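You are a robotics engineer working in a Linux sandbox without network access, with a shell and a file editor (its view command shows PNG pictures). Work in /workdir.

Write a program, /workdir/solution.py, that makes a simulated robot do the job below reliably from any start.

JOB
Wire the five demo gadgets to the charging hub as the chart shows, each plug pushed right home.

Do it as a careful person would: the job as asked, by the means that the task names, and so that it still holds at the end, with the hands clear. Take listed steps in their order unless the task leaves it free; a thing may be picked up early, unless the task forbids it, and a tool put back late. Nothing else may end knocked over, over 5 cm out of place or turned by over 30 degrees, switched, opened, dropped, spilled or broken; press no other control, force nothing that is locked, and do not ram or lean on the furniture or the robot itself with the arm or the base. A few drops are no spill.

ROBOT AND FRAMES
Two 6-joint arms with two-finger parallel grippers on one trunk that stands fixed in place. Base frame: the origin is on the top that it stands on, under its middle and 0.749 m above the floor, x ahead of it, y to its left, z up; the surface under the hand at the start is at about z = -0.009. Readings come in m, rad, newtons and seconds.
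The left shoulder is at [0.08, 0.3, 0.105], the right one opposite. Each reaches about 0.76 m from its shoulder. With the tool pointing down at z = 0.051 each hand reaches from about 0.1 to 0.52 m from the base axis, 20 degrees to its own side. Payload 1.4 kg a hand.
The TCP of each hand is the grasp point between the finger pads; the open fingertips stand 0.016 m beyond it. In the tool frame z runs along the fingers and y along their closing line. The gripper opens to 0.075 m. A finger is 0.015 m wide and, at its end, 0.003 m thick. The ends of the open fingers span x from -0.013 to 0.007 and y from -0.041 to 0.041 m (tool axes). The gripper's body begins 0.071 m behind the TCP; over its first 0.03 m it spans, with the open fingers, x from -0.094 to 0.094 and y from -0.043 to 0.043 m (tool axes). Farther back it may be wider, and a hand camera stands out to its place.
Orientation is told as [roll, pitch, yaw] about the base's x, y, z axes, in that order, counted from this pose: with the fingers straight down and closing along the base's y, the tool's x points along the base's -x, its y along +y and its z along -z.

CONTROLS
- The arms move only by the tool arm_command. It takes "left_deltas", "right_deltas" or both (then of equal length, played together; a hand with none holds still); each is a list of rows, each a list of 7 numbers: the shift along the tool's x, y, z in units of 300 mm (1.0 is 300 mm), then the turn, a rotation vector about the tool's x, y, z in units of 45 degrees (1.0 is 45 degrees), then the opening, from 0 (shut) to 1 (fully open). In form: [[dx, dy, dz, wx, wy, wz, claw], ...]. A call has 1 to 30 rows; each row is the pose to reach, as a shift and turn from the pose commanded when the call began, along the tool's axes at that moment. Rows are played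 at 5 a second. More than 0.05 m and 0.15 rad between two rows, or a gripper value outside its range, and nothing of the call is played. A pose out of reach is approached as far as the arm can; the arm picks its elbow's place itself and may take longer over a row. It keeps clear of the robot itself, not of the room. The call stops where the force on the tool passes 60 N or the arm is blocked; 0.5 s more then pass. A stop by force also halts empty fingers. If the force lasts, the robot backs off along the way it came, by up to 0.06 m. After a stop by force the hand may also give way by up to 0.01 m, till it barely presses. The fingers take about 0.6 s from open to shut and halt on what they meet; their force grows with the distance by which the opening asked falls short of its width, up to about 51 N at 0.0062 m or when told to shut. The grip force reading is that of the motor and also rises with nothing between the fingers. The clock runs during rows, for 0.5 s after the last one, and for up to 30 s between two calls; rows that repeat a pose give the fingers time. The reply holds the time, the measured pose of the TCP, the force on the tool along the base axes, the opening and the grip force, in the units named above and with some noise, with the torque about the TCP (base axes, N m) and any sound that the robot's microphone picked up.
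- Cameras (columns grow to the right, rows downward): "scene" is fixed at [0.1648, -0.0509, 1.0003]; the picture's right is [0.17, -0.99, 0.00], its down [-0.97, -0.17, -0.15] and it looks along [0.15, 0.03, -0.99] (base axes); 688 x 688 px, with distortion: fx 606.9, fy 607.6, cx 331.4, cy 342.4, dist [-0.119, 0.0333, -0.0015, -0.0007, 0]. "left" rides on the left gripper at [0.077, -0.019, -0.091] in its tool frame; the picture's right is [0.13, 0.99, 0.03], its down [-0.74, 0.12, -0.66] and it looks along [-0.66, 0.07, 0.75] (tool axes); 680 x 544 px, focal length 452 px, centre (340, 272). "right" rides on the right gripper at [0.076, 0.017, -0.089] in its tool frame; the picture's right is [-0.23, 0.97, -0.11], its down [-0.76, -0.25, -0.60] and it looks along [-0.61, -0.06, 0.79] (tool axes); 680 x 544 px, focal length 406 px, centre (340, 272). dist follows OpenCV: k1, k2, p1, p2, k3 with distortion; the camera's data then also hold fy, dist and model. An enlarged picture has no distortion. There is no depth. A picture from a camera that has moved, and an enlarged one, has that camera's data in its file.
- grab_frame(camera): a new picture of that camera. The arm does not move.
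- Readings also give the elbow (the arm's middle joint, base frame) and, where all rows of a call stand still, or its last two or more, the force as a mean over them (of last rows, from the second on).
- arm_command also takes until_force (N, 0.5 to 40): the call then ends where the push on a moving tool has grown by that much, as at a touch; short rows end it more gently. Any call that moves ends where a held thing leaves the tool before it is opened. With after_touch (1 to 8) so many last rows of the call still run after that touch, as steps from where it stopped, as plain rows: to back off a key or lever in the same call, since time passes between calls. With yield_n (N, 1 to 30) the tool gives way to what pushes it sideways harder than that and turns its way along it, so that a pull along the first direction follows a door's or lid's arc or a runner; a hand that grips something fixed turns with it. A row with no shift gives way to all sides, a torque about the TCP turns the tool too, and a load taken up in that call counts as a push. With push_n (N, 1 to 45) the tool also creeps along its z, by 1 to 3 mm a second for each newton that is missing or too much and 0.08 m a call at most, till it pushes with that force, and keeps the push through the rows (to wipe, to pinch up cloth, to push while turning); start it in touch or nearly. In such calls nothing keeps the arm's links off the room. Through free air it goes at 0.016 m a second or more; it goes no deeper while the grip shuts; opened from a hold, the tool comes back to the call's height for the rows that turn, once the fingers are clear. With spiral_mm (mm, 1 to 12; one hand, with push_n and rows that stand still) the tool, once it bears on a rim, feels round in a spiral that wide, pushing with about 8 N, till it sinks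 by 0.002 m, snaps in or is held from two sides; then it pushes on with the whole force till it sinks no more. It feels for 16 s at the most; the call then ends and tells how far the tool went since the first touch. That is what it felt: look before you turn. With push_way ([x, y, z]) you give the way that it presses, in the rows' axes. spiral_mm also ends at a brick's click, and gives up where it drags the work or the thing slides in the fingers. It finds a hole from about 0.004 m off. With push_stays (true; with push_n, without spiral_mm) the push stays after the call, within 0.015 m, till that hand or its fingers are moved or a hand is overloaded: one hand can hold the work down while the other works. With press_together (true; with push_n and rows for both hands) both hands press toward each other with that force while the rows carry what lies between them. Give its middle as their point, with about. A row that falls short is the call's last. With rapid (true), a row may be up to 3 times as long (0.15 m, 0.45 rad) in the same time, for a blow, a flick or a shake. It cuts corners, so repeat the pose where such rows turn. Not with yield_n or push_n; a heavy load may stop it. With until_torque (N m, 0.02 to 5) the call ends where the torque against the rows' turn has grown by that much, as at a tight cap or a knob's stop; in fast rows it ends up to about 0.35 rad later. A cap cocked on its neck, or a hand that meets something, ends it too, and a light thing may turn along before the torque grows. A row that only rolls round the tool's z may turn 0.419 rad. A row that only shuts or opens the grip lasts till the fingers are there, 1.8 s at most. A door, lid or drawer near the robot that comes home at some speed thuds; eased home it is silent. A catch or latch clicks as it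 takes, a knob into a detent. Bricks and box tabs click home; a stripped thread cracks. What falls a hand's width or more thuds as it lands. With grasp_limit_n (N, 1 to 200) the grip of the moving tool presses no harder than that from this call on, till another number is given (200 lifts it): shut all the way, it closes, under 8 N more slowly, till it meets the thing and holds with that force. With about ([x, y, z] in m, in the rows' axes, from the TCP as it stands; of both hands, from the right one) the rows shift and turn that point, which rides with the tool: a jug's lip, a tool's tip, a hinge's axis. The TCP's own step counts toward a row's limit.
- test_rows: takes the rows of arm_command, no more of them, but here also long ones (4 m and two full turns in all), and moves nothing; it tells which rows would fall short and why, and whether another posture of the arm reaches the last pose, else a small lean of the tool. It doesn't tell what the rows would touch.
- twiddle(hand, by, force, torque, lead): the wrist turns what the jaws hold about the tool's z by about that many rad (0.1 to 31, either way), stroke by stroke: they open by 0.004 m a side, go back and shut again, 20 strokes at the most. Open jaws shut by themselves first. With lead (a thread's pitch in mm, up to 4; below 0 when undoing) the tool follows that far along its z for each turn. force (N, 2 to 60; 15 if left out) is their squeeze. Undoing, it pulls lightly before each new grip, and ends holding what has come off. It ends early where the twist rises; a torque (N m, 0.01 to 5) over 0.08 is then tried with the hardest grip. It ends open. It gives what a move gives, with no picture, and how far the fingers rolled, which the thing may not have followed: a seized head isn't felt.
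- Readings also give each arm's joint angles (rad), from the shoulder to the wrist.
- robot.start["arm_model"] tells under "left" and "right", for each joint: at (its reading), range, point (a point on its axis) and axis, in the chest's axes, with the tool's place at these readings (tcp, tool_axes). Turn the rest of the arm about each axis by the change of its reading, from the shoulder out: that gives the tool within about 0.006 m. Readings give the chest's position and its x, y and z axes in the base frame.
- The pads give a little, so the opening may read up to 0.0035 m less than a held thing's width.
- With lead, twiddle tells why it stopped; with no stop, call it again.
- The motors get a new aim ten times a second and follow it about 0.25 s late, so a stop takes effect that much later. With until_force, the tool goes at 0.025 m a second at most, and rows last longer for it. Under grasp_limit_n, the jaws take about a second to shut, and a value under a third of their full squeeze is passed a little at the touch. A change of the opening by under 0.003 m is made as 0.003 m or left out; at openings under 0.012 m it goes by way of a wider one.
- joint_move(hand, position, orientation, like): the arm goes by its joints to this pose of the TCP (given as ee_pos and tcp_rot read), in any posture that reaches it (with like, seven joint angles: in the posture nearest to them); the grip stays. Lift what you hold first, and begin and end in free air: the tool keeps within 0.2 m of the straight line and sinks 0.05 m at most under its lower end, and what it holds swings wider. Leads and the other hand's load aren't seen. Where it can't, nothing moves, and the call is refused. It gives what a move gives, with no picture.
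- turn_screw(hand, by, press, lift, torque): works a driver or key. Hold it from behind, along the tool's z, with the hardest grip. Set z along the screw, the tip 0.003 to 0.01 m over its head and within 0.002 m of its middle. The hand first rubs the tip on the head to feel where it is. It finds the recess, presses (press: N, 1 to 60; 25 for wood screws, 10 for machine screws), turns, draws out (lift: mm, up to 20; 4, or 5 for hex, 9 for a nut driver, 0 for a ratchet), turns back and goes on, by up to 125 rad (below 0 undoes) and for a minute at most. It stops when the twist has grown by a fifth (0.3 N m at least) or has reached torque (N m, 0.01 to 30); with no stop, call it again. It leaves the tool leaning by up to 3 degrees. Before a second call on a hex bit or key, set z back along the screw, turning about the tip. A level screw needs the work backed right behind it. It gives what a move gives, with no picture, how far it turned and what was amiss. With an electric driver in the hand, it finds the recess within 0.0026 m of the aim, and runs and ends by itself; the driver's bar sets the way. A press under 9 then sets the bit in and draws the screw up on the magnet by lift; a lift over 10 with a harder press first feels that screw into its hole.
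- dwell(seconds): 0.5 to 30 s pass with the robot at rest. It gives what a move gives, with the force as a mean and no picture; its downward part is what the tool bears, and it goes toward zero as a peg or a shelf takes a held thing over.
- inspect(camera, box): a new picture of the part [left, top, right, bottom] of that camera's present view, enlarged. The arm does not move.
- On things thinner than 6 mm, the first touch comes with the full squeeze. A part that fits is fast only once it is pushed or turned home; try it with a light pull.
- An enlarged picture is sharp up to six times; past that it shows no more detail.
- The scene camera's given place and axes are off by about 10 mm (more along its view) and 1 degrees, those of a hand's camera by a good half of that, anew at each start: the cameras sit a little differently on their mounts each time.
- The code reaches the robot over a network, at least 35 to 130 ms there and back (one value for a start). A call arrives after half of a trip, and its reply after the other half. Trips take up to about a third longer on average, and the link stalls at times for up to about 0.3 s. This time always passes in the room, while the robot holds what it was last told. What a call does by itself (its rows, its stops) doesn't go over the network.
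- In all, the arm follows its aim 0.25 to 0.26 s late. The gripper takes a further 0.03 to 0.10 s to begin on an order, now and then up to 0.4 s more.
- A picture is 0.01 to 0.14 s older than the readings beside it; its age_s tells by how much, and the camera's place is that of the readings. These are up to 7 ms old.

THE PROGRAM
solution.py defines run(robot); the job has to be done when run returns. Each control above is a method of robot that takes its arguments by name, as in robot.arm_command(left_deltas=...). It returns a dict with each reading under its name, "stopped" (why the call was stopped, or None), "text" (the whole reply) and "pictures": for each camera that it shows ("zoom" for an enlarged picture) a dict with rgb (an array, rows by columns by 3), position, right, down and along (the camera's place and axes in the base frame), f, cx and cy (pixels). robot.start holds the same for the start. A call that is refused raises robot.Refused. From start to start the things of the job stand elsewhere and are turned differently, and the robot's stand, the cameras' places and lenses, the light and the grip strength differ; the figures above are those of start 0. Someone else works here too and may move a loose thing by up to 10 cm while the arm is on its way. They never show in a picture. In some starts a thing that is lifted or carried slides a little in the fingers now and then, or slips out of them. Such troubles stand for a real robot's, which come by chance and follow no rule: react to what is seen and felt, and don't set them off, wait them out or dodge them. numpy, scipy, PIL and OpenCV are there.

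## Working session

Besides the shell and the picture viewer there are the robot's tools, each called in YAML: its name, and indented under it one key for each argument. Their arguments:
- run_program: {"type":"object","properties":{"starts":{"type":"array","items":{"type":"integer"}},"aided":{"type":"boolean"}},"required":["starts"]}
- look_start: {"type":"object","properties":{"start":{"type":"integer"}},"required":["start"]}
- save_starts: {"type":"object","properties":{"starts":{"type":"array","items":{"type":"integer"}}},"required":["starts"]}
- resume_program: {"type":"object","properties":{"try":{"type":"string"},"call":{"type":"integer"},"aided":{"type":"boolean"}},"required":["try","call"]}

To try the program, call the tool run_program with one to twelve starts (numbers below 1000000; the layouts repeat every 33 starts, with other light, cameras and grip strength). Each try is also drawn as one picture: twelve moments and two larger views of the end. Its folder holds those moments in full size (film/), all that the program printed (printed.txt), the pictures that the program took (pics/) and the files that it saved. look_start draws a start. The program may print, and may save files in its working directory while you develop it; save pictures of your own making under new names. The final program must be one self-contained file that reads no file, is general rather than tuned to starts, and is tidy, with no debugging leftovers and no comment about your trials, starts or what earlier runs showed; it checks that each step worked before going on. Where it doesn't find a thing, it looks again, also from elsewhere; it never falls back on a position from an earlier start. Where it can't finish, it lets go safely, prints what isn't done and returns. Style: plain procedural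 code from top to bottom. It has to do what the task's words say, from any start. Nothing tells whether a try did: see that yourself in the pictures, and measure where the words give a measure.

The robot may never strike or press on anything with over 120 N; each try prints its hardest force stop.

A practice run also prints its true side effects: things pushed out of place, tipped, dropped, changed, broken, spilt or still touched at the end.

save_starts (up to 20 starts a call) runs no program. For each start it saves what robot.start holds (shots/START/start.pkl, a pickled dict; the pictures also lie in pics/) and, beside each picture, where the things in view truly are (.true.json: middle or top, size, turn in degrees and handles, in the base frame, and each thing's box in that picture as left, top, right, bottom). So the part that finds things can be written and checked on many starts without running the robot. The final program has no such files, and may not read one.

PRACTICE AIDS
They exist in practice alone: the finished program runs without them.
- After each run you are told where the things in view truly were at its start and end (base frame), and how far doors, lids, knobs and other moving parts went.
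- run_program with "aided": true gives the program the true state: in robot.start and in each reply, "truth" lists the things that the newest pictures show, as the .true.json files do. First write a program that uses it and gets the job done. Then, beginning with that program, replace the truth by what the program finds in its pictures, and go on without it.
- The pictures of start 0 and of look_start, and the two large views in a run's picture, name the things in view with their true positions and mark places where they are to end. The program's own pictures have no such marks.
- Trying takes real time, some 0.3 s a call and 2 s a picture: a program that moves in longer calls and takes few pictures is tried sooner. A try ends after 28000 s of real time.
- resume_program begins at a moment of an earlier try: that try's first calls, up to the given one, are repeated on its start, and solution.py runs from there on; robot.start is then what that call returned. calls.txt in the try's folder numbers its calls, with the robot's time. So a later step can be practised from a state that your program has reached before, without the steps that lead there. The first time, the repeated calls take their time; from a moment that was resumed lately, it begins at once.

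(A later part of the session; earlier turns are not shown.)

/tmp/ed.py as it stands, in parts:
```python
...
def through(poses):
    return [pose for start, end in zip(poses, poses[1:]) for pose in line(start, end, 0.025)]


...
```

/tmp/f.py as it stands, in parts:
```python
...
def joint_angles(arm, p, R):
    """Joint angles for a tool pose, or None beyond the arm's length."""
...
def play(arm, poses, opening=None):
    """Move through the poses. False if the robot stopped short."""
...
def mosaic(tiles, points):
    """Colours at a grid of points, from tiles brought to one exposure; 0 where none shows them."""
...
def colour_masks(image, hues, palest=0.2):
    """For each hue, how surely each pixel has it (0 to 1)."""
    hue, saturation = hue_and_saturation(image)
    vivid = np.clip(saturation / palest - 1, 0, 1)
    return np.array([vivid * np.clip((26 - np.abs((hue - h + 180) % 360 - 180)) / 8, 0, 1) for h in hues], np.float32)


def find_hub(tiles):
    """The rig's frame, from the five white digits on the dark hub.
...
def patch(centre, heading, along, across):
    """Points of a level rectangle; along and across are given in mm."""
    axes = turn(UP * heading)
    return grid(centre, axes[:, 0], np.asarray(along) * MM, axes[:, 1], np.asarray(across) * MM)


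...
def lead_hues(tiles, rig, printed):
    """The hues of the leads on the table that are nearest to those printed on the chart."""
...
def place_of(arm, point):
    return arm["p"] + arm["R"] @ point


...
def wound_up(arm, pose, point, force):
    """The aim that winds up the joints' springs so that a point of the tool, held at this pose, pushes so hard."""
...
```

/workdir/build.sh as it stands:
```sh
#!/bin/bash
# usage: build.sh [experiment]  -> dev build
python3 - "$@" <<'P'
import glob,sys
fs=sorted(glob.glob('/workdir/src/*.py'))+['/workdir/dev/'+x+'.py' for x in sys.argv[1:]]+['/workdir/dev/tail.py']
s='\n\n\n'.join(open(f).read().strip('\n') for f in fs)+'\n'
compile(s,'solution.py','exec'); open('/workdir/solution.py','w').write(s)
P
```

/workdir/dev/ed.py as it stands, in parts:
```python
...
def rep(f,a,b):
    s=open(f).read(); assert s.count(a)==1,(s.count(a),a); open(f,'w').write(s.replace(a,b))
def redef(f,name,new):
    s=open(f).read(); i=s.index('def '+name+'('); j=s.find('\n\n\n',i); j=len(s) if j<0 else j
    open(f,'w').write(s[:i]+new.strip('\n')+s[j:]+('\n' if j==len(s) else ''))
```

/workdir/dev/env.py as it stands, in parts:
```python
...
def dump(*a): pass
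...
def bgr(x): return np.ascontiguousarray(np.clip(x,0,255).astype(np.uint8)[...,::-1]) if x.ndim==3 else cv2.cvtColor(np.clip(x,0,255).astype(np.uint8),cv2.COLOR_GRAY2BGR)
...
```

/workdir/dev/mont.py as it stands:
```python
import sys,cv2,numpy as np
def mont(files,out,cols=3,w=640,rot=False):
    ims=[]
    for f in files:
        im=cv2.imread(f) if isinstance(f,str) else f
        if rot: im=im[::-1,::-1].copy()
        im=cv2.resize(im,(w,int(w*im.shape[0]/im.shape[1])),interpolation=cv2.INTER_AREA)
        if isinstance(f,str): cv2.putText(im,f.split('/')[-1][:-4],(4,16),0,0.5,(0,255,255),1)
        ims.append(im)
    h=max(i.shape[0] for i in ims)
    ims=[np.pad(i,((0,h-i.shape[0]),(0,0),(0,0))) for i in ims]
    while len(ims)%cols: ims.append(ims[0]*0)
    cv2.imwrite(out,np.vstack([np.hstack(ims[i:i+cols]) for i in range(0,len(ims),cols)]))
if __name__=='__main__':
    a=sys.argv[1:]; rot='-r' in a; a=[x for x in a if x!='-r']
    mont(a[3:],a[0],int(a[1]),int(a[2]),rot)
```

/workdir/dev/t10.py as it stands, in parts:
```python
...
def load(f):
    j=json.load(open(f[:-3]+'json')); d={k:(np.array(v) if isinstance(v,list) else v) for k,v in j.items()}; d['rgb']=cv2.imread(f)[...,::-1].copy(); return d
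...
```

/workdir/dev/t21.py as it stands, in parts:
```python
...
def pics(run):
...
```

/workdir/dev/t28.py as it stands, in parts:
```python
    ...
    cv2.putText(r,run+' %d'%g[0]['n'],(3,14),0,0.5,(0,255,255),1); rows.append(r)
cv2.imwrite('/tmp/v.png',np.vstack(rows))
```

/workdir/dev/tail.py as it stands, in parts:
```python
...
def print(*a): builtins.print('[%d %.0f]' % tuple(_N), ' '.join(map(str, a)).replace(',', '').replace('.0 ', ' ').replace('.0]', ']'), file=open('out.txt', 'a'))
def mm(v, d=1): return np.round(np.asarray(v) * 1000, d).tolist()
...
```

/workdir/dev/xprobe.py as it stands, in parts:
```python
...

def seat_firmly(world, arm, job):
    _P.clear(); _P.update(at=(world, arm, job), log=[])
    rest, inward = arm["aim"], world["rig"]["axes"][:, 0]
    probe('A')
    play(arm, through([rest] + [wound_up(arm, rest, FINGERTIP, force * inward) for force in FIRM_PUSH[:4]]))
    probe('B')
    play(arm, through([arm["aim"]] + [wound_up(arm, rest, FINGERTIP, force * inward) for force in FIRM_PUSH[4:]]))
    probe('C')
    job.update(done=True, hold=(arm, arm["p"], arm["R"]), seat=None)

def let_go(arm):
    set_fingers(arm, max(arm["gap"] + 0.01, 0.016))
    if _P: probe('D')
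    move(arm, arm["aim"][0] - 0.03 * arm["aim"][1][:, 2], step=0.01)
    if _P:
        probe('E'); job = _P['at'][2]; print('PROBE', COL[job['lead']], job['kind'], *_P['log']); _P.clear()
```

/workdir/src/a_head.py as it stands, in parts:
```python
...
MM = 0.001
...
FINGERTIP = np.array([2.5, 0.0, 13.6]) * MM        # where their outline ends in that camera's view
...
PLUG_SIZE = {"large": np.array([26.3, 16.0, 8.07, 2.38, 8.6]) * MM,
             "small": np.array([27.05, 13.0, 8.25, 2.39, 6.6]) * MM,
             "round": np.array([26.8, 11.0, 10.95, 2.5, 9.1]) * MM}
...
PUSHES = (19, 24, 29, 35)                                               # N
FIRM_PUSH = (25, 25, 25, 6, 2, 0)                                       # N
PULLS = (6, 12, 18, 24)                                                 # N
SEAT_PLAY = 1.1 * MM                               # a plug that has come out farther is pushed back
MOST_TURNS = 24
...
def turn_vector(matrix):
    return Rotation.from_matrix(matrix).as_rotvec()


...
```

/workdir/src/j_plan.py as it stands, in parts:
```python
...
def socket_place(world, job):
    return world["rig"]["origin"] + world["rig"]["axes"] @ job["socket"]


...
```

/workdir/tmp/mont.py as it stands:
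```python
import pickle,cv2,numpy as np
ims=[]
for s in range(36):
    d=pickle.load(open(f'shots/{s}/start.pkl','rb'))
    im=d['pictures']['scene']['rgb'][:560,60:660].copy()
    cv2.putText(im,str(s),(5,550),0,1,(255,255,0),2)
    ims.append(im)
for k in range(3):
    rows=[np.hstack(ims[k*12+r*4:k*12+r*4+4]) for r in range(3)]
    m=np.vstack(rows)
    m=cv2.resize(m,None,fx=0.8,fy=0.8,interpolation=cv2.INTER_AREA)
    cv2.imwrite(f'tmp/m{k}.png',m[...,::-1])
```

```bash
cd /workdir; for s in 124 126 137; do echo $s; grep -h "push home\|PROBE\|pop\|OUT\|AGAIN" runs/070_start$s/out.txt | sed 's/^\[\([0-9]*\) [0-9]*\] */\1 /' | cut -c1-210 | if [ $s = 124 ]; then cat; else grep -v "push home" | sed 's/(\[[^)]*)//g'; fi; done
```

```text
124
182 push home (2 12.1 -2.7 0.5) (2 8.8 -0 -0.8) 
192 PROBE green large A 0 h0 f0 ([377 30 12] -13 92) B 0 h2.4 f-5 C 0 h0.3 f-1 D 0 h0.6 f-2 E 0 h-14.2 f2 ([377 30 12] -14 92)
225 push home (2 11 -1.8 2.9) (2 9 -0.3 1.2) 
235 PROBE yellow large A 0 h0 f-0 ([399 116 14] -15 86) B 0 h-0.5 f1 C 0 h0 f-3 D 0 h6.3 f-1 E 0 h-5.1 f1 ([399 116 14] -15 87)
271 push home (2 11.4 -1.6 2.7) (2 9.2 -0.8 1.2) 
281 PROBE yellow round A 0 h0 f-2 ([464 115 60] -14 87) B -3.1 h-3.1 f-0 C -1.2 h-0.5 f-3 D -1 h6.2 f-2 E -1 h-3.6 f3 ([463 115 59] -13 89)
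357 heard: pop
424 push home (2 12 -3.8 0.8) (2 9.5 -3.1 0.3) 
434 PROBE green round A 0 h0 f1 ([413 -86 59] -15 90) B 0 h1.5 f-10 C 0 h0.2 f0 D 0 h0.6 f1 E 0 h-12.6 f1 ([413 -86 59] -16 90)
470 push home (2 11.7 -2.7 0.4) (2 9.3 -0.1 -0.9) 
480 PROBE blue large A 0 h0 f-1 ([366 -12 13] -14 91) B 0 h2.4 f-6 C 0 h0.6 f-1 D 0 h2.5 f0 E 0 h-13.6 f1 ([366 -12 13] -14 90)
545 push home (2 8.3 -2.2 2.2) (2 6.6 -0.9 1.6) 
555 PROBE blue small A 0 h0 f-3 ([437 15 59] -14 89) B 0 h1.5 f-8 C 0 h0.4 f-3 D 0 h1.2 f-1 E 0 h-13.1 f0 ([437 15 59] -14 89)
629 push home (2 8.4 -1.3 2.0) (2 6.5 0.1 0.1) 
639 PROBE purple small A 0 h0 f-2 ([385 -186 59] -14 89) B 0 h1.3 f-8 C 0 h0.1 f-1 D 0 h0.7 f-3 E 0 h-16.3 f0 ([385 -186 59] -14 90)
696 push home (2 10.6 -2.3 0.3) (2 8.1 -0.5 -0.9) 
706 PROBE purple large A 0 h0 f-3 ([354 -55 13] -13 92) B 1 h1.9 f-6 C 0 h-0.1 f-1 D 0.7 h-0.9 f-1 E 0.7 h-12.9 f-0 ([355 -54 13] -16 91)
879 push home (2 10.9 -2.1 2.7) (2 8.8 -0.4 1.0) 
889 PROBE red large A 0 h0 f0 ([388 73 14] -15 86) B 0 h-0.5 f0 C 0 h0 f-2 D 0 h4.2 f-1 E 0 h-6.3 f1 ([388 73 14] -15 88)
935 push home (2 5.5 -1.4 2.2) (2 3.1 -1.2 0.3) (19 7.3 -0.7 2.9) (2 3.5 -0.3 0.7) (24 10.6 -0.7 2.7) (2 6.9 -0.1 0.5) 
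945 PROBE red small A 0 h0 f2 ([488 218 61] -18 85) B -1 h-1.1 f0 C 0 h0.1 f-3 D 0.2 h4.4 f-3 E 0.2 h-4.5 f1 ([488 217 59] -16 90)
945 TIGHT ROUTE [29.9 42.9 31.7 44.9 32.9]
126
258 PROBE yellow large A 0 h0 f-1  B 0 h1.8 f-4 C 0 h-0.8 f0 D 0 h0.1 f-0 E 0 h-13.6 f1 
329 PROBE yellow round A 0 h0 f-2  B 0 h1.7 f-7 C 0 h0.3 f-0 D 0 h0.6 f-2 E 0 h-16.7 f1 
377 PROBE blue large A 0 h0 f-2  B 0 h2.3 f-7 C 0 h0.7 f0 D 0 h0.8 f-1 E 0 h-14.6 f2 
490 PROBE green large A 0 h0 f-1  B 0 h1.8 f-5 C 0 h-0 f-1 D 0 h0.9 f-0 E 0 h-14.7 f1 
873 PROBE green round A 0 h0 f-1  B 0 h2.3 f-5 C 0 h-0.3 f-1 D 0 h0.7 f-1 E 0 h-16.2 f-1 
1018 PROBE purple small A 0 h0 f-2  B 0 h1.6 f-8 C 0 h0.2 f-3 D 0 h0.1 f-1 E 0 h-18.1 f-0 
1064 PROBE purple large A 0 h0 f-0  B 0 h1 f-6 C 0 h0 f-3 D 0 h0.3 f-1 E 0 h-15 f1 
1249 PROBE blue small A 0 h0 f0  B 0 h1.6 f-7 C 0 h0.2 f-1 D 0 h0.7 f-1 E 0 h-18.1 f1 
1370 PROBE red large A 0 h0 f0  B 0 h1.9 f-5 C 0 h-0.1 f-1 D 0 h-0.3 f-1 E 0 h-14.3 f1 
1412 PROBE red small A 0 h0 f2  B 0 h1.2 f-5 C 0 h0 f1 D 0 h1.3 f0 E 0 h-18.8 f1 
137
236 PROBE yellow large A 0 h0 f0  B 0 h1.3 f-6 C 0 h0.1 f0 D 0 h0.2 f-1 E 0 h-13.3 f1 
334 PROBE yellow round A 0 h0 f-1  B 0 h1.2 f-7 C 0 h-0.1 f-1 D 0 h-0.1 f-1 E 0 h-17.2 f-0 
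377 PROBE green large A 0 h0 f-0  B 0 h1.4 f-6 C 0 h0.3 f-0 D 0 h0.1 f-1 E 0 h-15.7 f1 
418 PROBE blue large A 0 h0 f0  B 0 h0.9 f-6 C 0 h-0.3 f1 D 0 h0.1 f-1 E 0 h-15.8 f0 
713 PROBE green round A 0 h0 f1  B 0 h1.2 f-6 C 0 h0.3 f-2 D 0 h0.7 f-0 E 0 h-16.1 f0 
762 PROBE blue small A 0 h0 f0  B 0 h2.1 f-6 C 0 h0.1 f-2 D 0 h0 f-1 E 0 h-17.8 f0 
844 heard: pop
851 PROBE purple small A 0 h0 f-2  B -6 h-6.5 f-3 C 0 h0.3 f-4 D 0 h8.8 f-1 E 0 h-8.2 f-1 
894 PROBE purple large A 0 h0 f-6  B 0 h0.7 f-12 C 0 h0.1 f-6 D 0 h3.1 f-3 E 0 h-4.2 f0 
943 PROBE red large A 0 h0 f-7  B 0 h0.8 f-13 C 0 h-0 f-8 D 0 h4.4 f-3 E 0 h-2.2 f1 
1020 PROBE red small A 0 h0 f1  B 0 h1.1 f-3 C 0 h-0.7 f1 D 0 h-0.6 f0 E 0 h-20.8 f1 
```

```bash
cd /workdir && for s in 124 126 137; do echo $s; grep -h "STOPPED" runs/070_start$s/out.txt | cut -c1-150; done; grep -h -B4 "push home" runs/070_start124/out.txt | grep "poke\|sight" | cut -c1-170; grep -h "JOB.*plug in" runs/070_start124/out.txt | sed 's/(\[.*(.plug in/ /' | cut -c1-70; for s in 124 126 137; do grep -v "s [a-z_]*$" runs/069_start$s/calls.txt | head -8; done
```

```text
124
[228 260] STOPPED ['(left hand): the arm was blocked; the commanded pose is now the measur'] [400 106 25]
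[274 316] STOPPED ['(left hand): the arm was blocked; the commanded pose is now the measur'] [461 105 72]
[324 368] STOPPED ['(left hand): the held thing left the tool; the commanded pose is now t'] [360 -38 142]
[882 1004] STOPPED ['(left hand): the arm was blocked; the commanded pose is now the measur'] [389 65 26]
[938 1076] STOPPED ['(left hand): the arm was blocked; the commanded pose is now the measur'] [491 205 73]
126
137
[844 898] STOPPED ['(right hand): the arm was blocked; the commanded pose is now the measu'] [367 -272 73]
[178 198]   sight [1.1 -4.1 3.3] [0.3 -0.9 1.7] [-0.2 -0.7 0.2]
[180 201]   poke [1.7 0.7 -1.4]
[221 248]   sight [-2.4 1 -1.2] [0 -0.2 3.2] [0.1 -0.1 0.1]
[223 251]   poke [1.5 -0.5 1.6]
[267 304]   sight [-5.6 -1.3 -1.5] [-0.1 0.1 4.5] [-0.3 -0 2.5] [0.2 0.5 0.8]
[269 306]   poke [2.2 0.2 0.3]
[420 474]   sight [-5 -1.8 3.3] [-0.1 -1.2 3.1] [0.1 0.5 2.2] [-0.1 0.4 -0.2]
[422 476]   poke [1.7 -1.6 0.6]
[465 528]   sight [0 -4.5 -2.3] [0.1 -2.2 -1.5] [0.1 -0.8 -0.6]
[468 533]   poke [0.1 -0.3 -2.3] [1.4 -0.1 -0.6]
[540 616]   sight [0.9 -0.2 4.4] [0.1 -2.4 1.6] [-0.2 1.6 -0.2] [0.1 -0.6 -0.1]
[543 621]   poke [0.9 -1 1] [0.7 -0.6 0.1]
[625 719]   sight [0.8 -5.2 -3.2] [0.2 -3.1 -2.7] [0.2 -0.7 -1.4] [-0.1 -0.8 -0.1]
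[627 722]   poke [0.9 0.2 0.5]
[692 794]   sight [-0.8 -4.3 -2.8] [0.2 -2.1 -0.7] [-0.2 -1.3 -0.8] [0.1 -0.8 -0.5]
[694 797]   poke [2 -0.2 -0.7]
[875 991]   sight [-2.9 1.6 0.2] [0.2 -1 2.6] [-0 -0.6 1.2]
[877 994]   poke [1.6 -0.5 1.3]
[926 1053]   sight [-1.9 -0.9 5.3] [-0.1 -0.5 3.7] [-0.2 -0.9 3.1] [0.1 -1.4 0.9] [0.2 -1.5 -0]
[929 1058]   poke [0.7 0.6 0.5] [1 -0.5 0.1]
[154 166] JOB green large turn 0  ' 'right' 0.28 [0 -36 0] None)
[199 220] JOB yellow large turn 1  ' 'left' 0 [0 -36 0] None)
[242 269] JOB yellow round turn 0  ' 'left' 0 [0 -40 0] None)
[288 325] JOB green round turn 1  ' 'left' 1.2 [0 -40 0] None)
[370 417] JOB green round turn 3  ' 'left' 0 [0 -40 0] None)
[442 496] JOB blue large turn 0  ' 'right' 0.3 [0 -42 0] None)
[597 682] JOB purple small turn 1  ' 'right' 0.2 [0 -43 0] None)
[646 741] JOB purple large turn 0  ' 'right' 1.17 [0 -36 0] None)
[852 962] JOB red large turn 3  ' 'left' 0.33 [0 -36 0] None)
[896 1012] JOB red small turn 1  ' 'left' 0 [0 -43 0] None)
```

```bash
cd /workdir && sed -n '/^\[84[0-9] /p' runs/070_start137/out.txt | cut -c1-140; python3 - <<'P'
import glob,re,collections
import numpy as np
S=collections.defaultdict(list); B=collections.Counter(); N=collections.Counter()
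for f in sorted(glob.glob('runs/06[4-7]_*/out.txt')):
    L=open(f).read().splitlines(); lvl=None; st=False
    for l in L:
        if 'push home' in l:
            fs=[int(x) for x in re.findall(r'\((\d+) ',l)]; lvl=max(max(fs),14); st=False
        elif 'STOPPED' in l and 'blocked' in l: st=True
        elif 'regrip' in l: lvl=0; st=False
        elif ' firm ' in l and lvl is not None:
            d=float(re.search(r'firm \[(\S+)',l).group(1)); S[lvl].append(d); N[lvl]+=1; B[lvl]+=st
            if st: print(f,l[:60],lvl)
            lvl=None
for k in sorted(S): print(k,N[k],'blocked',B[k],np.sort(S[k])[[0,1]] if N[k]>1 else '',np.median(S[k]),np.sort(S[k])[-6:])
P
ls -d runs/05[1-9]_* runs/06[0-2]_* | tr '\n' ' '; ls dev/x*.py
```

```text
[840 893] heard: snap
[841 894]   push home (2 7.7 0.8 2.4) (2 6.4 0.4 0.5) 
[844 898] heard: pop
[844 898] STOPPED ['(right hand): the arm was blocked; the commanded pose is now the measu'] [367 -272 73]
[846 899] heard: snap
runs/064_start87/out.txt [233 252]   firm [0.1 -0.5 0.4] 15.0 19
runs/064_start88/out.txt [172 201]   firm [-1.9 0 0.7] 14.4 14
runs/065_start104/out.txt [779 949]   firm [-3.4 0.3 1.4] 11.5 14
runs/065_start104/out.txt [1314 1632]   firm [-0.6 1.5 1.1] 11.5 14
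runs/065_start81/out.txt [436 510]   firm [-0 0.4 0.5] 12.0 14
runs/065_start87/out.txt [889 1051]   firm [-0.3 -0.4 0.3] 11.8 19
runs/065_start91/out.txt [183 231]   firm [-5.6 -0.5 0.9] 14.1 14
runs/065_start91/out.txt [224 288]   firm [-2.6 0.5 0.2] 11.7 14
runs/065_start91/out.txt [706 886]   firm [-2.8 0 0.6] 12.0 14
0 78 blocked 0 [-0.7 -0.6] 0.15000000000000002 [1.  1.  1.2 2.  2.8 2.9]
14 50 blocked 7 [-5.6 -3.4] 0.0 [0.2 0.2 0.2 0.3 0.5 1. ]
19 27 blocked 2 [-0.8 -0.3] 0.0 [0.1 0.1 0.2 0.2 0.3 0.4]
24 16 blocked 0 [-0.3 -0.1] 0.0 [0.1 0.1 0.1 0.1 0.3 0.3]
29 2 blocked 0 [0.1 0.1] 0.1 [0.1 0.1]
35 1 blocked 0  0.0 [0.]
runs/051_start91 runs/052_start91 runs/053_start91 runs/054_start91 runs/055_start91 runs/056_start90 runs/057_start90 runs/058_start90 runs/059_start90 runs/060_start90 runs/061_start90 runs/062_start90 dev/xprobe.py
dev/xres.py
```

```bash
cd /workdir && cat > dev/t29.py <<'P'
"""which wind-ups get 'blocked'"""
exec(open('/workdir/dev/env.py').read())
import re
rows=[]
for d in sorted(glob.glob('/workdir/runs/06[45]_*')+glob.glob('/workdir/runs/070_*')+glob.glob('/workdir/runs/04[0-8]_*')):
    if not os.path.exists(d+'/out.txt') or not glob.glob(d+'/*_table.pkl'): continue
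    W=pickle.load(open(sorted(glob.glob(d+'/*_table.pkl'))[0],'rb')); arms={a['name']:a for a in W['hands']}
    closes=sorted(glob.glob(d+'/*_close.pkl')); new=int(d.split('/')[-1][:3])>60
    L=open(d+'/out.txt').read().splitlines(); st=0; ph=None
    def feat(n,F):
        c=[f for f in closes if int(f.split('/')[-1][:4])<=n][-1]; pic=pickle.load(open(c,'rb'))[0]
        off=(pic['position']-pic['p'])@pic['R']; arm=min(arms.values(),key=lambda a:np.linalg.norm(a['mount']['position']-off))
        pose=pic['p'],pic['R']; w=wound_up(arm,pose,FINGERTIP,F*W['rig']['axes'][:,0]); dq=joint_angles(arm,*w)
        dq=np.abs(dq-joint_angles(arm,*pose)).max() if dq is not None else 9
        return arm['name'][0],1000*np.linalg.norm(w[0]-pose[0]),np.linalg.norm(turn_vector(w[1]@pose[1].T)),dq
    for l in L:
        m=re.match(r'\[(\d+) ',l)
        if not m: continue
        n=int(m.group(1))
        if '  poke' in l: st=0
        if 'STOPPED' in l and 'blocked' in l: st+=1
        if '  push ' in l:
            lvl=max(int(x) for x in re.findall(r'\((\d+) ',l))
            if lvl>=19: rows.append(('P%d'%lvl,st,*feat(n,lvl),d[-12:],n))
            st=0; ph='home' in l
        elif ph and (' firm ' in l or 'PROBE' in l): rows.append(('F',st,*feat(n,25),d[-12:],n)); ph=None
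pickle.dump(rows,open('/tmp/t29.pkl','wb'))
for kind in sorted({r[0] for r in rows}):
    for st in sorted({r[1] for r in rows if r[0]==kind}):
        x=np.array([r[3:6] for r in rows if r[0]==kind and r[1]==st]); print(kind,'stops',st,'n',len(x),'mm',np.percentile(x[:,0],[0,10,50,90,100]).round(),'rot',np.percentile(x[:,1],[0,10,50,90,100]).round(2),'dq',np.percentile(x[:,2],[0,50,100]).round(2))
for r in sorted([r for r in rows if r[0]=='F' and r[1]],key=lambda r:r[3]): print(r[2],np.round(r[3:6],2),r[6:])
P
timeout 560 python3 dev/t29.py
```

```text
Traceback (most recent call last):
  File "/workdir/dev/t29.py", line 6, in <module>
    if not os.path.exists(d+'/out.txt') or not glob.glob(d+'/*_table.pkl'): continue
           ^^
NameError: name 'os' is not defined. Did you forget to import 'os'?
```

```bash
cd /workdir && sed -i 's/^import re$/import re,os/' dev/t29.py && timeout 560 python3 dev/t29.py 2>&1 | tail -32
```

```text
F stops 0 n 105 mm [120. 130. 142. 163. 178.] rot [0.49 0.53 0.58 0.63 0.65] dq [0.31 0.39 0.52]
F stops 1 n 14 mm [157. 166. 178. 191. 194.] rot [0.62 0.63 0.65 0.7  0.71] dq [0.44 0.53 0.57]
P19 stops 0 n 107 mm [ 86.  99. 115. 138. 143.] rot [0.38 0.4  0.45 0.5  0.52] dq [0.23 0.33 0.41]
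P24 stops 0 n 53 mm [118. 131. 148. 169. 180.] rot [0.49 0.53 0.58 0.63 0.66] dq [0.32 0.42 0.55]
P29 stops 0 n 3 mm [146. 151. 171. 171. 171.] rot [0.64 0.64 0.68 0.69 0.69] dq [0.39 0.42 0.46]
P29 stops 1 n 4 mm [188. 191. 201. 203. 204.] rot [0.73 0.73 0.75 0.75 0.76] dq [0.57 0.6  0.61]
P35 stops 0 n 1 mm [193. 193. 193. 193. 193.] rot [0.81 0.81 0.81 0.81 0.81] dq [0.5 0.5 0.5]
P35 stops 2 n 1 mm [249. 249. 249. 249. 249.] rot [0.93 0.93 0.93 0.93 0.93] dq [0.74 0.74 0.74]
P35 stops 3 n 1 mm [248. 248. 248. 248. 248.] rot [0.96 0.96 0.96 0.96 0.96] dq [0.78 0.78 0.78]
r [157.41   0.62   0.44] ('/064_start87', 233)
l [161.83   0.64   0.46] ('/064_start88', 172)
r [174.33   0.63   0.51] ('/065_start87', 889)
l [174.34   0.64   0.52] ('/065_start81', 436)
r [174.56   0.64   0.53] ('065_start104', 1314)
r [177.1    0.65   0.54] ('065_start104', 779)
r [177.95   0.65   0.54] ('070_start137', 851)
l [178.69   0.65   0.53] ('070_start124', 281)
l [179.37   0.65   0.53] ('/065_start91', 224)
l [182.01   0.65   0.53] ('/065_start91', 706)
l [184.85   0.68   0.53] ('070_start124', 889)
l [187.     0.69   0.57] ('070_start124', 945)
l [192.6    0.7    0.55] ('/065_start91', 183)
l [194.18   0.71   0.56] ('070_start124', 235)
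```

```bash
cd /workdir && for d in runs/05[1-9]_* runs/06[0-2]_*; do echo "$d: $(grep -h 'push home' $d/out.txt 2>/dev/null | head -2 | sed 's/.*push home//' | cut -c1-200 | tr '\n' '|')"; done; python3 - <<'P'
import glob,re
# hand travel gained by each further level, in older runs: final depth by snap level is not comparable, so only list blocked ones
for f in sorted(glob.glob('runs/0[4-7]*/out.txt')):
    L=open(f).read().splitlines(); st=0
    for l in L:
        if '  poke' in l: st=0
        if 'blocked' in l: st+=1
        if '  push ' in l and st: print(f[5:18],st,re.sub(r'\((\d+ \S+) \S+ \S+\)',r'(\1)',l)[:150]); st=0
P
```

```text
runs/051_start91: 
runs/052_start91: 
runs/053_start91: 
runs/054_start91: 
runs/055_start91: 
runs/056_start90: 
runs/057_start90: 
runs/058_start90: 
runs/059_start90: 
runs/060_start90: 
runs/061_start90: 
runs/062_start90: 
040_start35/o 1 [218 258]   push home (2 5.5) (2 3.4) (19 7.7) (2 4.2) (24 10.5) (2 7.6) (29 8.2) (2 8.8) 
040_start50/o 1 [510 606]   push home (2 8.3) (2 5.5) (19 11) (2 6.3) (24 12.1) (2 7.4) (29 5.6) (2 6.4) 
046_start39/o 1 [769 924]   push home (2 4.7) (2 2.3) (19 8) (2 4.3) (24 9.9) (2 6.6) (29 8.4) (2 9.1) 
046_start42/o 1 [332 395]   push home (2 5.7) (2 3.4) (19 7.8) (2 4.4) (24 10.9) (2 7.6) (29 8.8) (2 9.5) 
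046_start45/o 2 [502 604]   push stuck (2 3) (2 0.7) (19 4.3) (2 0.5) (24 4.6) (2 1.1) (29 -15.4) (2 0.6) (35 -20.1) (2 0.2) None
046_start45/o 3 [778 964]   push stuck (2 3.3) (2 0.6) (19 4.5) (2 0.8) (24 0.8) (2 1.7) (29 2.2) (2 3) (35 2.1) (2 3.4) None
046_start45/o 1 [973 1184]   push home (2 3.8) (2 1.4) (19 6) (2 2.7) (24 7.7) (2 4.6) (29 5.9) (2 6.7) 
049_start71/o 1 [1383 1642]   push stuck (2 5.5) (2 2.5) (19 6.9) (2 2.6) (24 6.9) (2 2.9) (29 6.8) (2 2.8) (35 4) (2 4.7) None
049_start71/o 2 [1667 2044]   push home (2 4.6) (2 3) (19 5.5) (2 3) (24 5.5) (2 3.3) (29 -2.4) (2 3.1) (35 4.1) (2 6.9) 
065_start87/o 1 [565 668]   push home (2 6.7) (2 4.3) (19 8.6) (2 5.2) (24 10.8) (2 7.2) (29 9.4) (2 10.2) 
```

```bash
cd /workdir
python3 - <<'P'
exec(open('dev/ed.py').read())
redef(K,'seat_firmly','''def seat_firmly(world, arm, job):
    """Push the held plug to the bottom of its socket, as hard as the arm can without stopping and drawing back."""
    rest, inward = arm["aim"], world["rig"]["axes"][:, 0]
    before = place_of(arm, FINGERTIP)  # DEV
    for most in FIRM_PUSHES:
        aims = [wound_up(arm, rest, FINGERTIP, force * inward) for force in (most, most, most, 6, 2, 0)]
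        wind_up = np.linalg.norm(turn_vector(aims[0][1] @ rest[1].T))
        if wind_up < MOST_WIND_UP and play(arm, through([arm["aim"]] + aims)):
            break
    print("  firm", mm((place_of(arm, FINGERTIP) - before) @ world["rig"]["axes"]), mm(arm["gap"]), most)  # DEV
    job.update(done=True, hold=(arm, arm["p"], arm["R"]))
''')
rep(A,'''FIRM_PUSH = (25, 25, 25, 6, 2, 0)                                       # N
''','''FIRM_PUSHES = (26, 24, 22, 20, 18, 16)                                  # N
''')
rep(A,'''SEAT_PLAY =''','''MOST_WIND_UP = 0.59                                # rad; held wound up farther, the arm counts as blocked
SEAT_PLAY =''')
rep(K,'''        seat_firmly(world, arm, job)
        let_go(arm)
    elif''','''        seat_firmly(world, arm, job)
        job["seat"] = None
        let_go(arm)
    elif''')
P
./build.sh; cat > dev/t30.py <<'P'
"""cache the last overhead look of runs"""
import sys,os; A=sys.argv[1:]; __name__='x'
exec(open('/workdir/dev/t21.py').read())
for run in A:
    f=f'/workdir/tmp/last_{run}.pkl'
    if os.path.exists(f): continue
    G=pics(run); rig=find_hub(G[0]); hues=lead_hues(G[0],rig,[45,0,130,220,280])
    pickle.dump((rig,hues,[g for g in G if len(g)>1][-1]),open(f,'wb'))
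P
R=$(ls runs | grep '^0\(50\|63\|68\|69\|70\)_'); echo $R | tr ' ' '\n' | timeout 570 xargs -P2 -n6 python3 dev/t30.py; ls tmp/last_* | wc -l; grep -n "^def colour_masks" -A22 src/*.py | cut -d- -f3- | cut -c1-130; grep -n '"socket"' src/i_survey.py
```

```text
50
src/d_scene.py:14:def colour_masks(image, hues, palest=0.2):
    """For each hue, how surely each pixel has it (0 to 1)."""
    hue, saturation = hue_and_saturation(image)
    vivid = np.clip(saturation / palest - 1, 0, 1)
    return np.array([vivid * np.clip((26 - np.abs((hue - h + 180) % 360 - 180)) / 8, 0, 1) for h in hues], np.float32)


def find_hub(tiles):
    """The rig's frame, from the five white digits on the dark hub.

    Its origin is on the table under the middle port; its axes run into the ports, to the left and up.
    """
    points = grid(UP * 0.03, np.eye(3)[0], np.arange(0.55, 0.22, -MM), np.eye(3)[1], np.arange(0.4, -0.4, -MM))
    grey = mosaic(tiles, points).min(2)
    level = np.median(grey[grey > 0])
    ground = cv2.morphologyEx(cv2.GaussianBlur(grey, (0, 0), 1), cv2.MORPH_OPEN, np.ones((13, 13)))
    marks = cv2.GaussianBlur(np.maximum(grey - ground, 0), (0, 0), 3) / level
    around = (cv2.blur(grey, (27, 27)) * 729 - cv2.blur(grey, (17, 17)) * 289) / 440
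    peaks = (marks == cv2.dilate(marks, np.ones((15, 15)))) & (marks > 0.1) & (around < 0.95 * level)
    spots, strength = points[peaks][:, :2], marks[peaks]
    best, row = 0, None
    for a in spots:
        for b in spots:
50:    return {"socket": socket, "kind": kind, "scale": scale, "names": [name]}
70:            world["gadgets"][k] = dict(gadget, socket=(gadget["socket"] - origin) @ rig["axes"], names=names)
112:        for end, kind, socket in (("hub", "large", port), ("gadget", gadget["kind"], gadget["socket"])):
113:            jobs.append({"name": f"the {end} end of lead {row + 1}", "lead": row, "kind": kind, "socket": socket,
```

```bash
cd /workdir && cat > dev/t31.py <<'P'
"""absolute seat measure on the last looks"""
import sys,os; __name__='x'
exec(open('/workdir/dev/env.py').read())
def body_ends(world, job, tiles):
    along = np.arange(-80, 40, 0.2)
    area = patch(socket_place(world, job), world["rig"]["heading"], along, np.arange(-60, 61))
    mask = colour_masks(mosaic(tiles, area), [world["hues"][job["lead"]]],0.23)[0]
    body = along[(ndimage.grey_opening(mask[:, 42:79], (15, 9)).max(1) > 0.5) & (np.abs(along + 14) < 27)]
    return body[[0, -1]] if len(body) else np.full(2, np.nan)
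E={}
for f in sorted(glob.glob('/workdir/tmp/last_*')):
    rig,hues,g=pickle.load(open(f,'rb')); w={'rig':rig,'hues':hues}; e=[]
    for k,socket in [(k,[0,(2-k)*rig['pitch'],0.019]) for k in range(5)]+[(k,[0.061,v*0.104,0.066]) for k,v in enumerate((1,2,-1,0,-2))]:
        e.append(np.r_[socket[1]*1000,body_ends(w,{'lead':k,'socket':np.array(socket)},g)])
    E[f.split('last_')[1][:-4]]=np.array(e)
pickle.dump(E,open('/workdir/tmp/ends.pkl','wb'))
P
python3 dev/t31.py; cat > dev/t32.py <<'P'
import pickle,numpy as np,itertools
E=pickle.load(open('/workdir/tmp/ends.pkl','rb')); K=np.array([0]*5+[1,2,1,2,2])
for run,e in E.items():
    v=e[:,0]; ends=e[:,1:]
    pairs=[(a,b) for a,b in itertools.combinations(range(10),2) if K[a]==K[b]]
    def short(s):
        r=ends-s*v[:,None]; out=np.zeros(10)
        for k in range(3):
            x=r[K==k]; L=np.nanmedian(x[:,1]-x[:,0]) if k!=1 else np.nanmax(x[:,1]-x[:,0])
            mid=x.mean(1); lack=np.maximum(L-(x[:,1]-x[:,0]),0)/2
            out[K==k]=np.nanmax(mid-lack)-(mid+lack)
        return out
    S=np.arange(-0.06,0.06,0.0005); s=S[np.argmin([np.nansum(np.abs(short(s))) for s in S])]; o=short(s)
    if np.nanmax(o)>0.9 or np.isnan(o).any(): print(run[:4]+run[9:].ljust(4),' '.join('%4.1f'%x if not x<0.6 else '   .' for x in o),' len',' '.join('%.0f'%x for x in ends[:,1]-ends[:,0]))
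P
python3 dev/t32.py
```

```text
050_66    9.5    .    .  4.1    .    .    .    .    .    .  len 47 27 24 32 24 31 28 29 28 28
050_67      .    .  2.3  2.7  2.5    .    .    .  0.8    .  len 33 21 25 28 26 34 28 30 29 28
050_68      .  3.6  3.0  8.8  2.5    .    .    .    .    .  len 34 24 25 40 27 30 29 30 29 29
050_80      .    .  3.0  2.9  2.9    .    .    .  1.0    .  len 34 21 25 27 27 33 28 31 29 29
050_83    1.5  1.8  1.2    .  2.2    .    .    .    .    .  len 31 30 27 33 28 30 29 27 30 30
050_84    1.5    .    .    .  3.6    .    .    .    .    .  len 34 31 29 32 34 32 31 30 31 30
050_90      .  2.5  2.4  3.8  3.3    .    .    .    .    .  len 35 28 26 29 26 32 29 28 30 29
050_91    9.4    .  2.0    .    .    .    .    .  0.7    .  len 48 28 27 28 27 34 29 34 30 30
050_93      .    .  3.0  2.7  3.9    .    .    .  0.8    .  len 34 21 26 28 27 30 29 27 29 29
050_94      .  1.2  nan  2.1  1.7  0.8    .    .  1.4    .  len 35 29 nan 30 29 34 29 32 31 30
063_69      .    .    .    .    .    .    .    .  1.0    .  len 30 29 22 28 27 46 28 25 29 28
063_70      .  1.8  1.4  4.7  0.9    .    .    .    .    .  len 34 28 27 33 25 34 29 33 29 29
063_72    1.0  0.8  0.7    .  0.7    .    .    .    .    .  len 43 20 26 28 26 30 29 27 29 29
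063_74      .  1.8  1.4    .  1.4    .    .    .    .    .  len 32 28 24 31 26 28 28 26 28 29
063_75      .  3.8  3.2  3.9  3.3    .    .    .  0.6    .  len 37 28 29 23 30 31 30 28 30 30
063_76   10.1  5.1  4.4    .  4.6    .    .    .  0.7    .  len 39 28 26 37 27 30 30 28 30 29
063_78    4.0    .    .  4.2    .    .    .    .    .    .  len 37 28 25 36 26 29 28 26 29 29
063_79      .    .  0.9  3.2    .    .    .    .  1.2    .  len 33 22 28 35 28 41 30 35 32 30
063_81    1.1    .  0.9  2.4  1.7    .    .    .    .    .  len 33 27 25 28 17 30 29 27 29 30
063_82      .  0.9  1.1  2.0  1.5    .    .    .    .    .  len 29 26 23 25 23 30 27 26 28 27
063_85      .  1.3  1.2  1.1  0.8    .    .    .  0.8    .  len 33 29 27 28 27 32 29 28 30 29
063_86    1.0  0.6    .    .    .    .    .  0.7    .    .  len 30 28 26 29 28 31 28 29 29 28
068_100     .  2.2  2.0  2.3    .    .  0.6    .    .    .  len 33 28 27 29 18 33 30 31 30 29
068_101  11.4    . 11.8    .    .    .    .    .  1.0    .  len 48 28 45 33 25 32 29 30 30 30
068_102   2.4    .    .    .    .    .    .    .  1.9    .  len 35 29 28 29 28 33 28 28 30 29
068_103   6.7    .    .    .    .    .    .    .  1.1    .  len 44 29 28 29 22 39 30 35 32 31
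068_105   4.8    .    .  4.6    .    .    .    .    .    .  len 39 28 25 36 26 31 29 26 29 28
068_106   0.6    .    .    .  1.1    .    .    .  1.1    .  len 33 29 26 31 30 34 29 31 29 29
068_107     .  3.2  2.9  3.1  2.7    .    .    .  0.8    .  len 36 27 25 27 25 29 28 25 29 28
068_108     .  2.1  1.6  2.8  2.9    .    .    .    .    .  len 36 28 25 28 26 30 29 26 29 28
068_95      .  2.7  2.3  2.4  2.2  1.0    .    .  1.0    .  len 35 29 27 29 25 35 30 33 30 29
068_96    2.9    .    .    .    .    .    .    .    .    .  len 34 27 23 26 18 32 28 22 29 28
068_97      .    .    .  4.2    .    .    .    .    .    .  len 30 29 26 37 25 36 29 29 29 28
069_109   2.8    .    .    .  0.7    .    .    .  1.1    .  len 32 27 25 28 26 28 28 27 28 28
069_113   3.5    .    .    .    .    .    .    .  0.8    .  len 35 27 3 27 25 36 28 30 28 28
069_114     .    .    .  1.9    .    .    .    .    .    .  len 31 29 9 33 28 30 29 28 29 29
069_117     .    .  1.6  4.5  1.5    .    .    .  0.6    .  len 32 23 27 36 28 30 29 27 30 29
069_119     .  3.2  3.3  3.6  3.5    .    .    .  1.0    .  len 36 26 23 27 25 31 27 27 28 27
069_123     .  2.5  1.7  1.2  2.0    .    .    .    .    .  len 36 30 28 32 28 33 31 32 31 30
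069_124   2.8    .    .  1.2  2.8    .  2.6    .    .  2.2  len 33 28 26 29 25 36 30 32 30 30
069_126     .    .  3.0  4.6  2.6    .    .    .  0.7    .  len 36 22 28 32 28 32 30 31 31 30
069_127     .  4.4    .  4.2  6.3    .    .    .    .    .  len 37 22 14 27 34 30 28 27 29 28
069_131   1.3    .    .    .    .    .    .    .  1.5    .  len 32 28 27 28 27 36 29 31 31 29
069_137  11.1  4.2    .  4.0  3.7    .    .    .    .  4.7  len 53 28 36 28 27 35 30 23 30 30
070_124     .  0.9  0.7    .  1.7    .    .    .    .    .  len 33 29 27 29 20 31 29 28 29 28
070_126     .    .  3.3  3.0  2.9    .    .    .  0.6    .  len 36 24 29 29 28 32 31 30 31 30
```

```bash
cd /workdir && grep -n "^def hue_and_saturation" -A10 src/d_scene.py | cut -d- -f2- ; grep -n "^def mosaic" -A14 src/c_cam.py | cut -d- -f2-; cat > dev/t31.py <<'P'
"""absolute seat measure on the last looks"""
import sys,os; __name__='x'
exec(open('/workdir/dev/env.py').read())
def body_ends(world, job, tiles):
    along = np.arange(-80, 40, 0.2)
    area = patch(socket_place(world, job), world["rig"]["heading"], along, np.arange(-60, 61))
    image = mosaic(tiles, area)
    mask = colour_masks(image, [world["hues"][job["lead"]]])[0]
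    body = cv2.blur(mask, (12, 120))[290:380, 50:71]
    row, col = np.add(np.unravel_index(np.argmax(cv2.blur(body,(3,15))), body.shape), (290, 50))
    chroma = image - image.mean(2, keepdims=True)
    own = np.median(chroma[row - 40:row + 40, col - 3:col + 4].reshape(-1, 3), 0)
    share = np.clip(chroma @ own / (own @ own), 0, 1.2) * cv2.dilate(mask, np.ones((9, 1)))
    slope = ndimage.gaussian_filter1d(share, 3, 0, order=1)
    w = int(PLUG_SIZE[job['kind']][1] / 2 / MM)
    front = -slope[row + 30:row + 110, col - w + 1:col + w].mean(1)
    rear = slope[row - 110:row - 30, col + np.r_[-w:-w+3, w-2:w+1]].mean(1)
    return along[row - 110 + rear.argmax()], along[row + 30 + front.argmax()], rear.max(), front.max()
E={}
for f in sorted(glob.glob('/workdir/tmp/last_*')):
    rig,hues,g=pickle.load(open(f,'rb')); w={'rig':rig,'hues':hues}; e=[]
    for k,socket in [(k,[0,(2-k)*rig['pitch'],0.019]) for k in range(5)]+[(k,[0.061,v*0.104,0.066]) for k,v in enumerate((1,2,-1,0,-2))]:
        e.append(np.r_[socket[1]*1000,body_ends(w,{'lead':k,'socket':np.array(socket),'kind':'large' if not socket[0] else 'round' if k in(0,2) else 'small'},g)])
    E[f.split('last_')[1][:-4]]=np.array(e)
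pickle.dump(E,open('/workdir/tmp/ends.pkl','wb'))
P
python3 dev/t31.py; cat > dev/t32.py <<'P'
import pickle,numpy as np,itertools,sys
E=pickle.load(open('/workdir/tmp/ends.pkl','rb')); K=np.array([0]*5+[1,2,1,2,2]); T=float(sys.argv[1])
f=lambda o:' '.join('%3.1f'%x if not x<0.6 else '  .' for x in o)
for run,e in E.items():
    v=e[:,0]; ends=e[:,1:3]
    def short(s):
        r=ends-s*v[:,None]; out=np.zeros((10,2))
        for k in range(3): out[K==k]=np.sort(r[K==k],0)[-2 if k==0 else -1]-r[K==k]
        return out
    S=np.arange(-0.06,0.06,0.0005); s=S[np.argmin([np.minimum(np.abs(short(s)),1.5).sum() for s in S])]; o=short(s)
    if o.min(1).max()>T: print(run[:4]+run[9:].ljust(4),f(o[:,1]),' | ',f(o[:,0]))
P
python3 dev/t32.py 0.75
```

```text
3:def hue_and_saturation(image):
    """Hue in degrees and saturation, with the colour cast of the grey things taken out."""
    image = image.astype(np.float32)
    some = image[::4, ::4].reshape(-1, 3)
    grey = some[(np.ptp(some, axis=1) < 0.27 * some.max(1)) & (some.max(1) > 30) & (some.max(1) < 250)]
    if len(grey):
        image = image / np.median(grey / grey.mean(1, keepdims=True), axis=0)
    hue, saturation, value = cv2.split(cv2.cvtColor(image, cv2.COLOR_RGB2HSV))
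    return hue, saturation * value / (value + 12)


81:def mosaic(tiles, points):
    """Colours at a grid of points, from tiles brought to one exposure; 0 where none shows them."""
    image = np.zeros(points.shape, np.float32)
    covered = np.zeros(points.shape[:2], bool)
    for tile in tiles:
        pixels = project(tile, points)
        inside = ((pixels > 1) & (pixels < np.array(tile["rgb"].shape[1::-1]) - 2)).all(-1)
        part = sample(tile["rgb"].astype(np.float32), pixels)
        if (inside & covered).sum() > 200:
            part *= image[inside & covered].mean(0) / part[inside & covered].mean(0)
        image[inside & ~covered] = part[inside & ~covered]
        covered |= inside
    return image


050_68     . 2.1 1.0   .   .   .   . 1.2   . 0.6  |    .   . 0.9   .   .   .   .   .   . 0.8
050_90     .   .   .   . 1.6   .   . 2.1   .   .  |    .   .   . 6.6 0.8   .   .   .   .   .
050_91     .   . 2.1   .   .   . 0.8 1.8   .   .  |    .   . 1.4 1.3   . 1.2   .   . 0.6   .
050_93     . 0.6 0.7   . 1.1   . 1.0 0.6   .   .  |    .   . 0.8   . 1.4   .   .   .   .   .
063_75     .   .   . 7.5   .   . 0.8 1.3   .   .  |    .   .   . 1.3   .   .   .   .   .   .
063_81   0.7   .   . 1.0   .   .   .   .   . 0.8  |  7.0   .   . 7.5 6.7 1.8   .   .   . 0.8
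068_100    .   .   .   .   .   . 4.0   .   .   .  |    .   .   .   .   .   . 3.4   .   .   .
068_102    .   .   .   .   .   .   . 1.2 0.8   .  |    .   . 0.9   .   .   .   .   . 1.6 1.2
068_99     .   .   .   .   .   .   . 2.6   .   .  |  4.7   .   .   .   .   .   . 1.0   .   .
069_113    .   . 1.2   .   .   .   . 2.8   .   .  |    .   . 9.6   .   .   .   . 0.6   .   .
069_124  4.2   .   .   . 1.6   . 5.7 1.7   .   .  |  9.1   .   . 3.4 2.0   . 5.6   .   .   .
069_127    . 5.5   . 10.1   .   .   . 1.1   . 0.7  |    .   .   . 2.1   .   .   . 0.7   .   .
069_137    .   .   .   .   .   .   . 6.6   . 5.1  |  1.0   .   .   .   .   .   .   .   . 4.3
```

```bash
cd /workdir && cat > dev/judge.py <<'P'
"""judge.py FILE.. : how short each plug is by the true end positions; other tries of the layout help to find the seats"""
import numpy as np,sys,glob
ALL={}
for f in sorted(glob.glob('/workdir/dev/ends/e*.py')):
    G={}; exec(open(f).read().split('np.set_print')[0],G)
    for s,(h,g) in G['D'].items(): ALL[f[-5:-3],s]=np.reshape(h+g,(10,3)).astype(float)[:,:2]
K=np.array([0]*5+[1,2,1,2,2])
for (run,s),P in ALL.items():
    if run not in sys.argv[1:]: continue
    same=np.array([Q for (r,t),Q in ALL.items() if t%33==s%33])
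    d=P[0]-P[4]; a0=np.arctan2(-d[0],d[1])
    def seats(a):
        x=(same@[np.cos(a),np.sin(a)]).max(0); ref=np.zeros(10)
        for k in range(3): y=x[K==k]; ref[K==k]=y[y>y.max()-1.1].mean()
        return ref,np.minimum(np.abs(ref-x),1.2).sum()
    a=min(a0+np.arange(-0.03,0.03,0.0002),key=lambda a:seats(a)[1]); o=seats(a)[0]-P@[np.cos(a),np.sin(a)]
    v=P@[-np.sin(a),np.cos(a)]; v=v[5:]-np.median(v[5:]-[104,208,-104,0,-208])-[104,208,-104,0,-208]
    print(run,str(s).ljust(4),'n',len(same),' '.join('%3.1f'%x if x>0.75 else '  .' for x in o),'aside',np.abs(v).max().round(),'  <<<' if o.max()>1.4 else '')
P
mkdir -p dev/ends; cp /tmp/e63.py /tmp/e68.py /tmp/e69.py dev/ends/; python3 dev/judge.py 63 68 69; python3 dev/t32.py -9 | grep "069_126\|063_86\|068_97"
```

```text
63 69   n 2   .   .   .   .   .   .   .   .   . 1.1 aside 0.0 
63 70   n 2   .   .   .   .   .   .   .   .   .   . aside 0.0 
63 72   n 2   .   .   .   .   .   .   .   .   .   . aside 1.0 
63 74   n 2   .   .   .   .   .   .   .   .   .   . aside 0.0 
63 75   n 2   .   .   .   .   .   .   .   .   .   . aside 1.0 
63 76   n 2   .   .   .   .   .   .   .   .   .   . aside 1.0 
63 78   n 1   .   .   .   .   .   .   .   .   .   . aside 1.0 
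63 79   n 1   .   .   .   .   .   .   .   .   . 1.1 aside 1.0 
63 81   n 2 1.1   .   . 1.4   . 3.1 0.8 2.0   .   . aside 1.0   <<<
63 82   n 1   .   .   .   .   .   .   .   .   .   . aside 1.0 
63 85   n 1   .   .   .   .   .   .   .   .   .   . aside 1.0 
63 86   n 2   .   .   .   .   .   .   . 2.2   .   . aside 0.0   <<<
68 95   n 1   .   . 0.8   . 0.8   .   .   .   .   . aside 0.0 
68 96   n 1   .   .   .   .   .   .   .   .   .   . aside 1.0 
68 97   n 1   .   .   .   . 1.0 1.3   .   .   .   . aside 1.0 
68 99   n 1   .   .   .   .   .   .   .   .   .   . aside 1.0 
68 100  n 1   .   .   .   .   .   . 3.2   .   .   . aside 1.0   <<<
68 101  n 1   .   .   .   .   .   .   .   .   .   . aside 0.0 
68 102  n 2   .   .   .   .   .   .   .   . 0.9 1.1 aside 1.0 
68 103  n 2   .   .   .   .   .   .   .   .   .   . aside 0.0 
68 105  n 2   .   .   .   .   .   .   .   .   .   . aside 1.0 
68 106  n 1   .   .   .   .   .   .   .   .   .   . aside 1.0 
68 107  n 2   .   .   .   .   .   .   .   .   .   . aside 1.0 
68 108  n 2   .   .   .   .   .   .   .   .   .   . aside 1.0 
69 113  n 1   .   .   .   .   .   .   .   .   .   . aside 0.0 
69 114  n 2   .   .   .   .   .   .   .   .   .   . aside 1.0 
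69 117  n 1   .   .   .   .   .   .   .   .   .   . aside 0.0 
69 123  n 1   .   .   .   .   .   .   .   .   .   . aside 1.0 
69 124  n 1 3.8   .   .   . 1.7   . 5.5   .   .   . aside 1.0   <<<
69 126  n 1   . 2.5   .   .   .   .   .   .   .   . aside 1.0   <<<
69 127  n 1 0.9   .   .   .   .   .   .   .   . 1.3 aside 2.0 
69 131  n 1   .   .   .   .   .   .   .   .   .   . aside 0.0 
69 137  n 1   .   .   .   .   .   .   . 3.2   . 5.5 aside 14.0   <<<
69 119  n 2   .   .   .   .   .   .   .   .   .   . aside 1.0 
69 109  n 2   .   .   .   .   .   .   .   .   .   . aside 1.0 
063_86     .   . 0.6   .   .   . 1.0 2.6   .   .  |  4.2   .   .   .   .   .   .   .   .   .
068_97     .   .   .   . 6.0   .   .   .   .   .  |  0.7   .   .   .   . 1.6   .   .   .   .
069_126    . 2.9   .   .   .   .   . 0.6   .   .  |  0.6   . 0.7 1.7   . 1.0   .   .   .   .
```

```bash
cd /workdir && cat > /tmp/t33.py <<'P'
import sys,os; __name__='x'
exec(open('/workdir/dev/env.py').read())
E=pickle.load(open('/workdir/tmp/ends.pkl','rb')); ims=[]
for a in sys.argv[1:]:
    r,s,ks=a.split(':'); run=f'0{r}_start{s}'; rig,hues,g=pickle.load(open(f'/workdir/tmp/last_{run}.pkl','rb'))
    for k in map(int,ks):
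        socket=np.array([0,(2-k)*rig['pitch'],0.019] if k<5 else [0.061,(1,2,-1,0,-2)[k-5]*0.104,0.066])
        area=patch(rig['origin']+rig['axes']@socket,rig['heading'],np.arange(20,-40,-0.2),np.arange(15,-15,-0.2)); im=bgr(mosaic(g,area))
        for u in E[run][k,1:3]: im[int((20-u)*5),::3]=255
        im[:,0]=0; cv2.putText(im,a,(3,14),0,0.45,(0,255,255),1); ims.append(im)
mont(ims,'/tmp/v.png',8,150)
P
python3 /tmp/t33.py 63:86:57 69:113:57 68:99:57 63:81:57 69:126:0123 69:127:3 63:75:3 68:102:89
```

```text
(no output)
```

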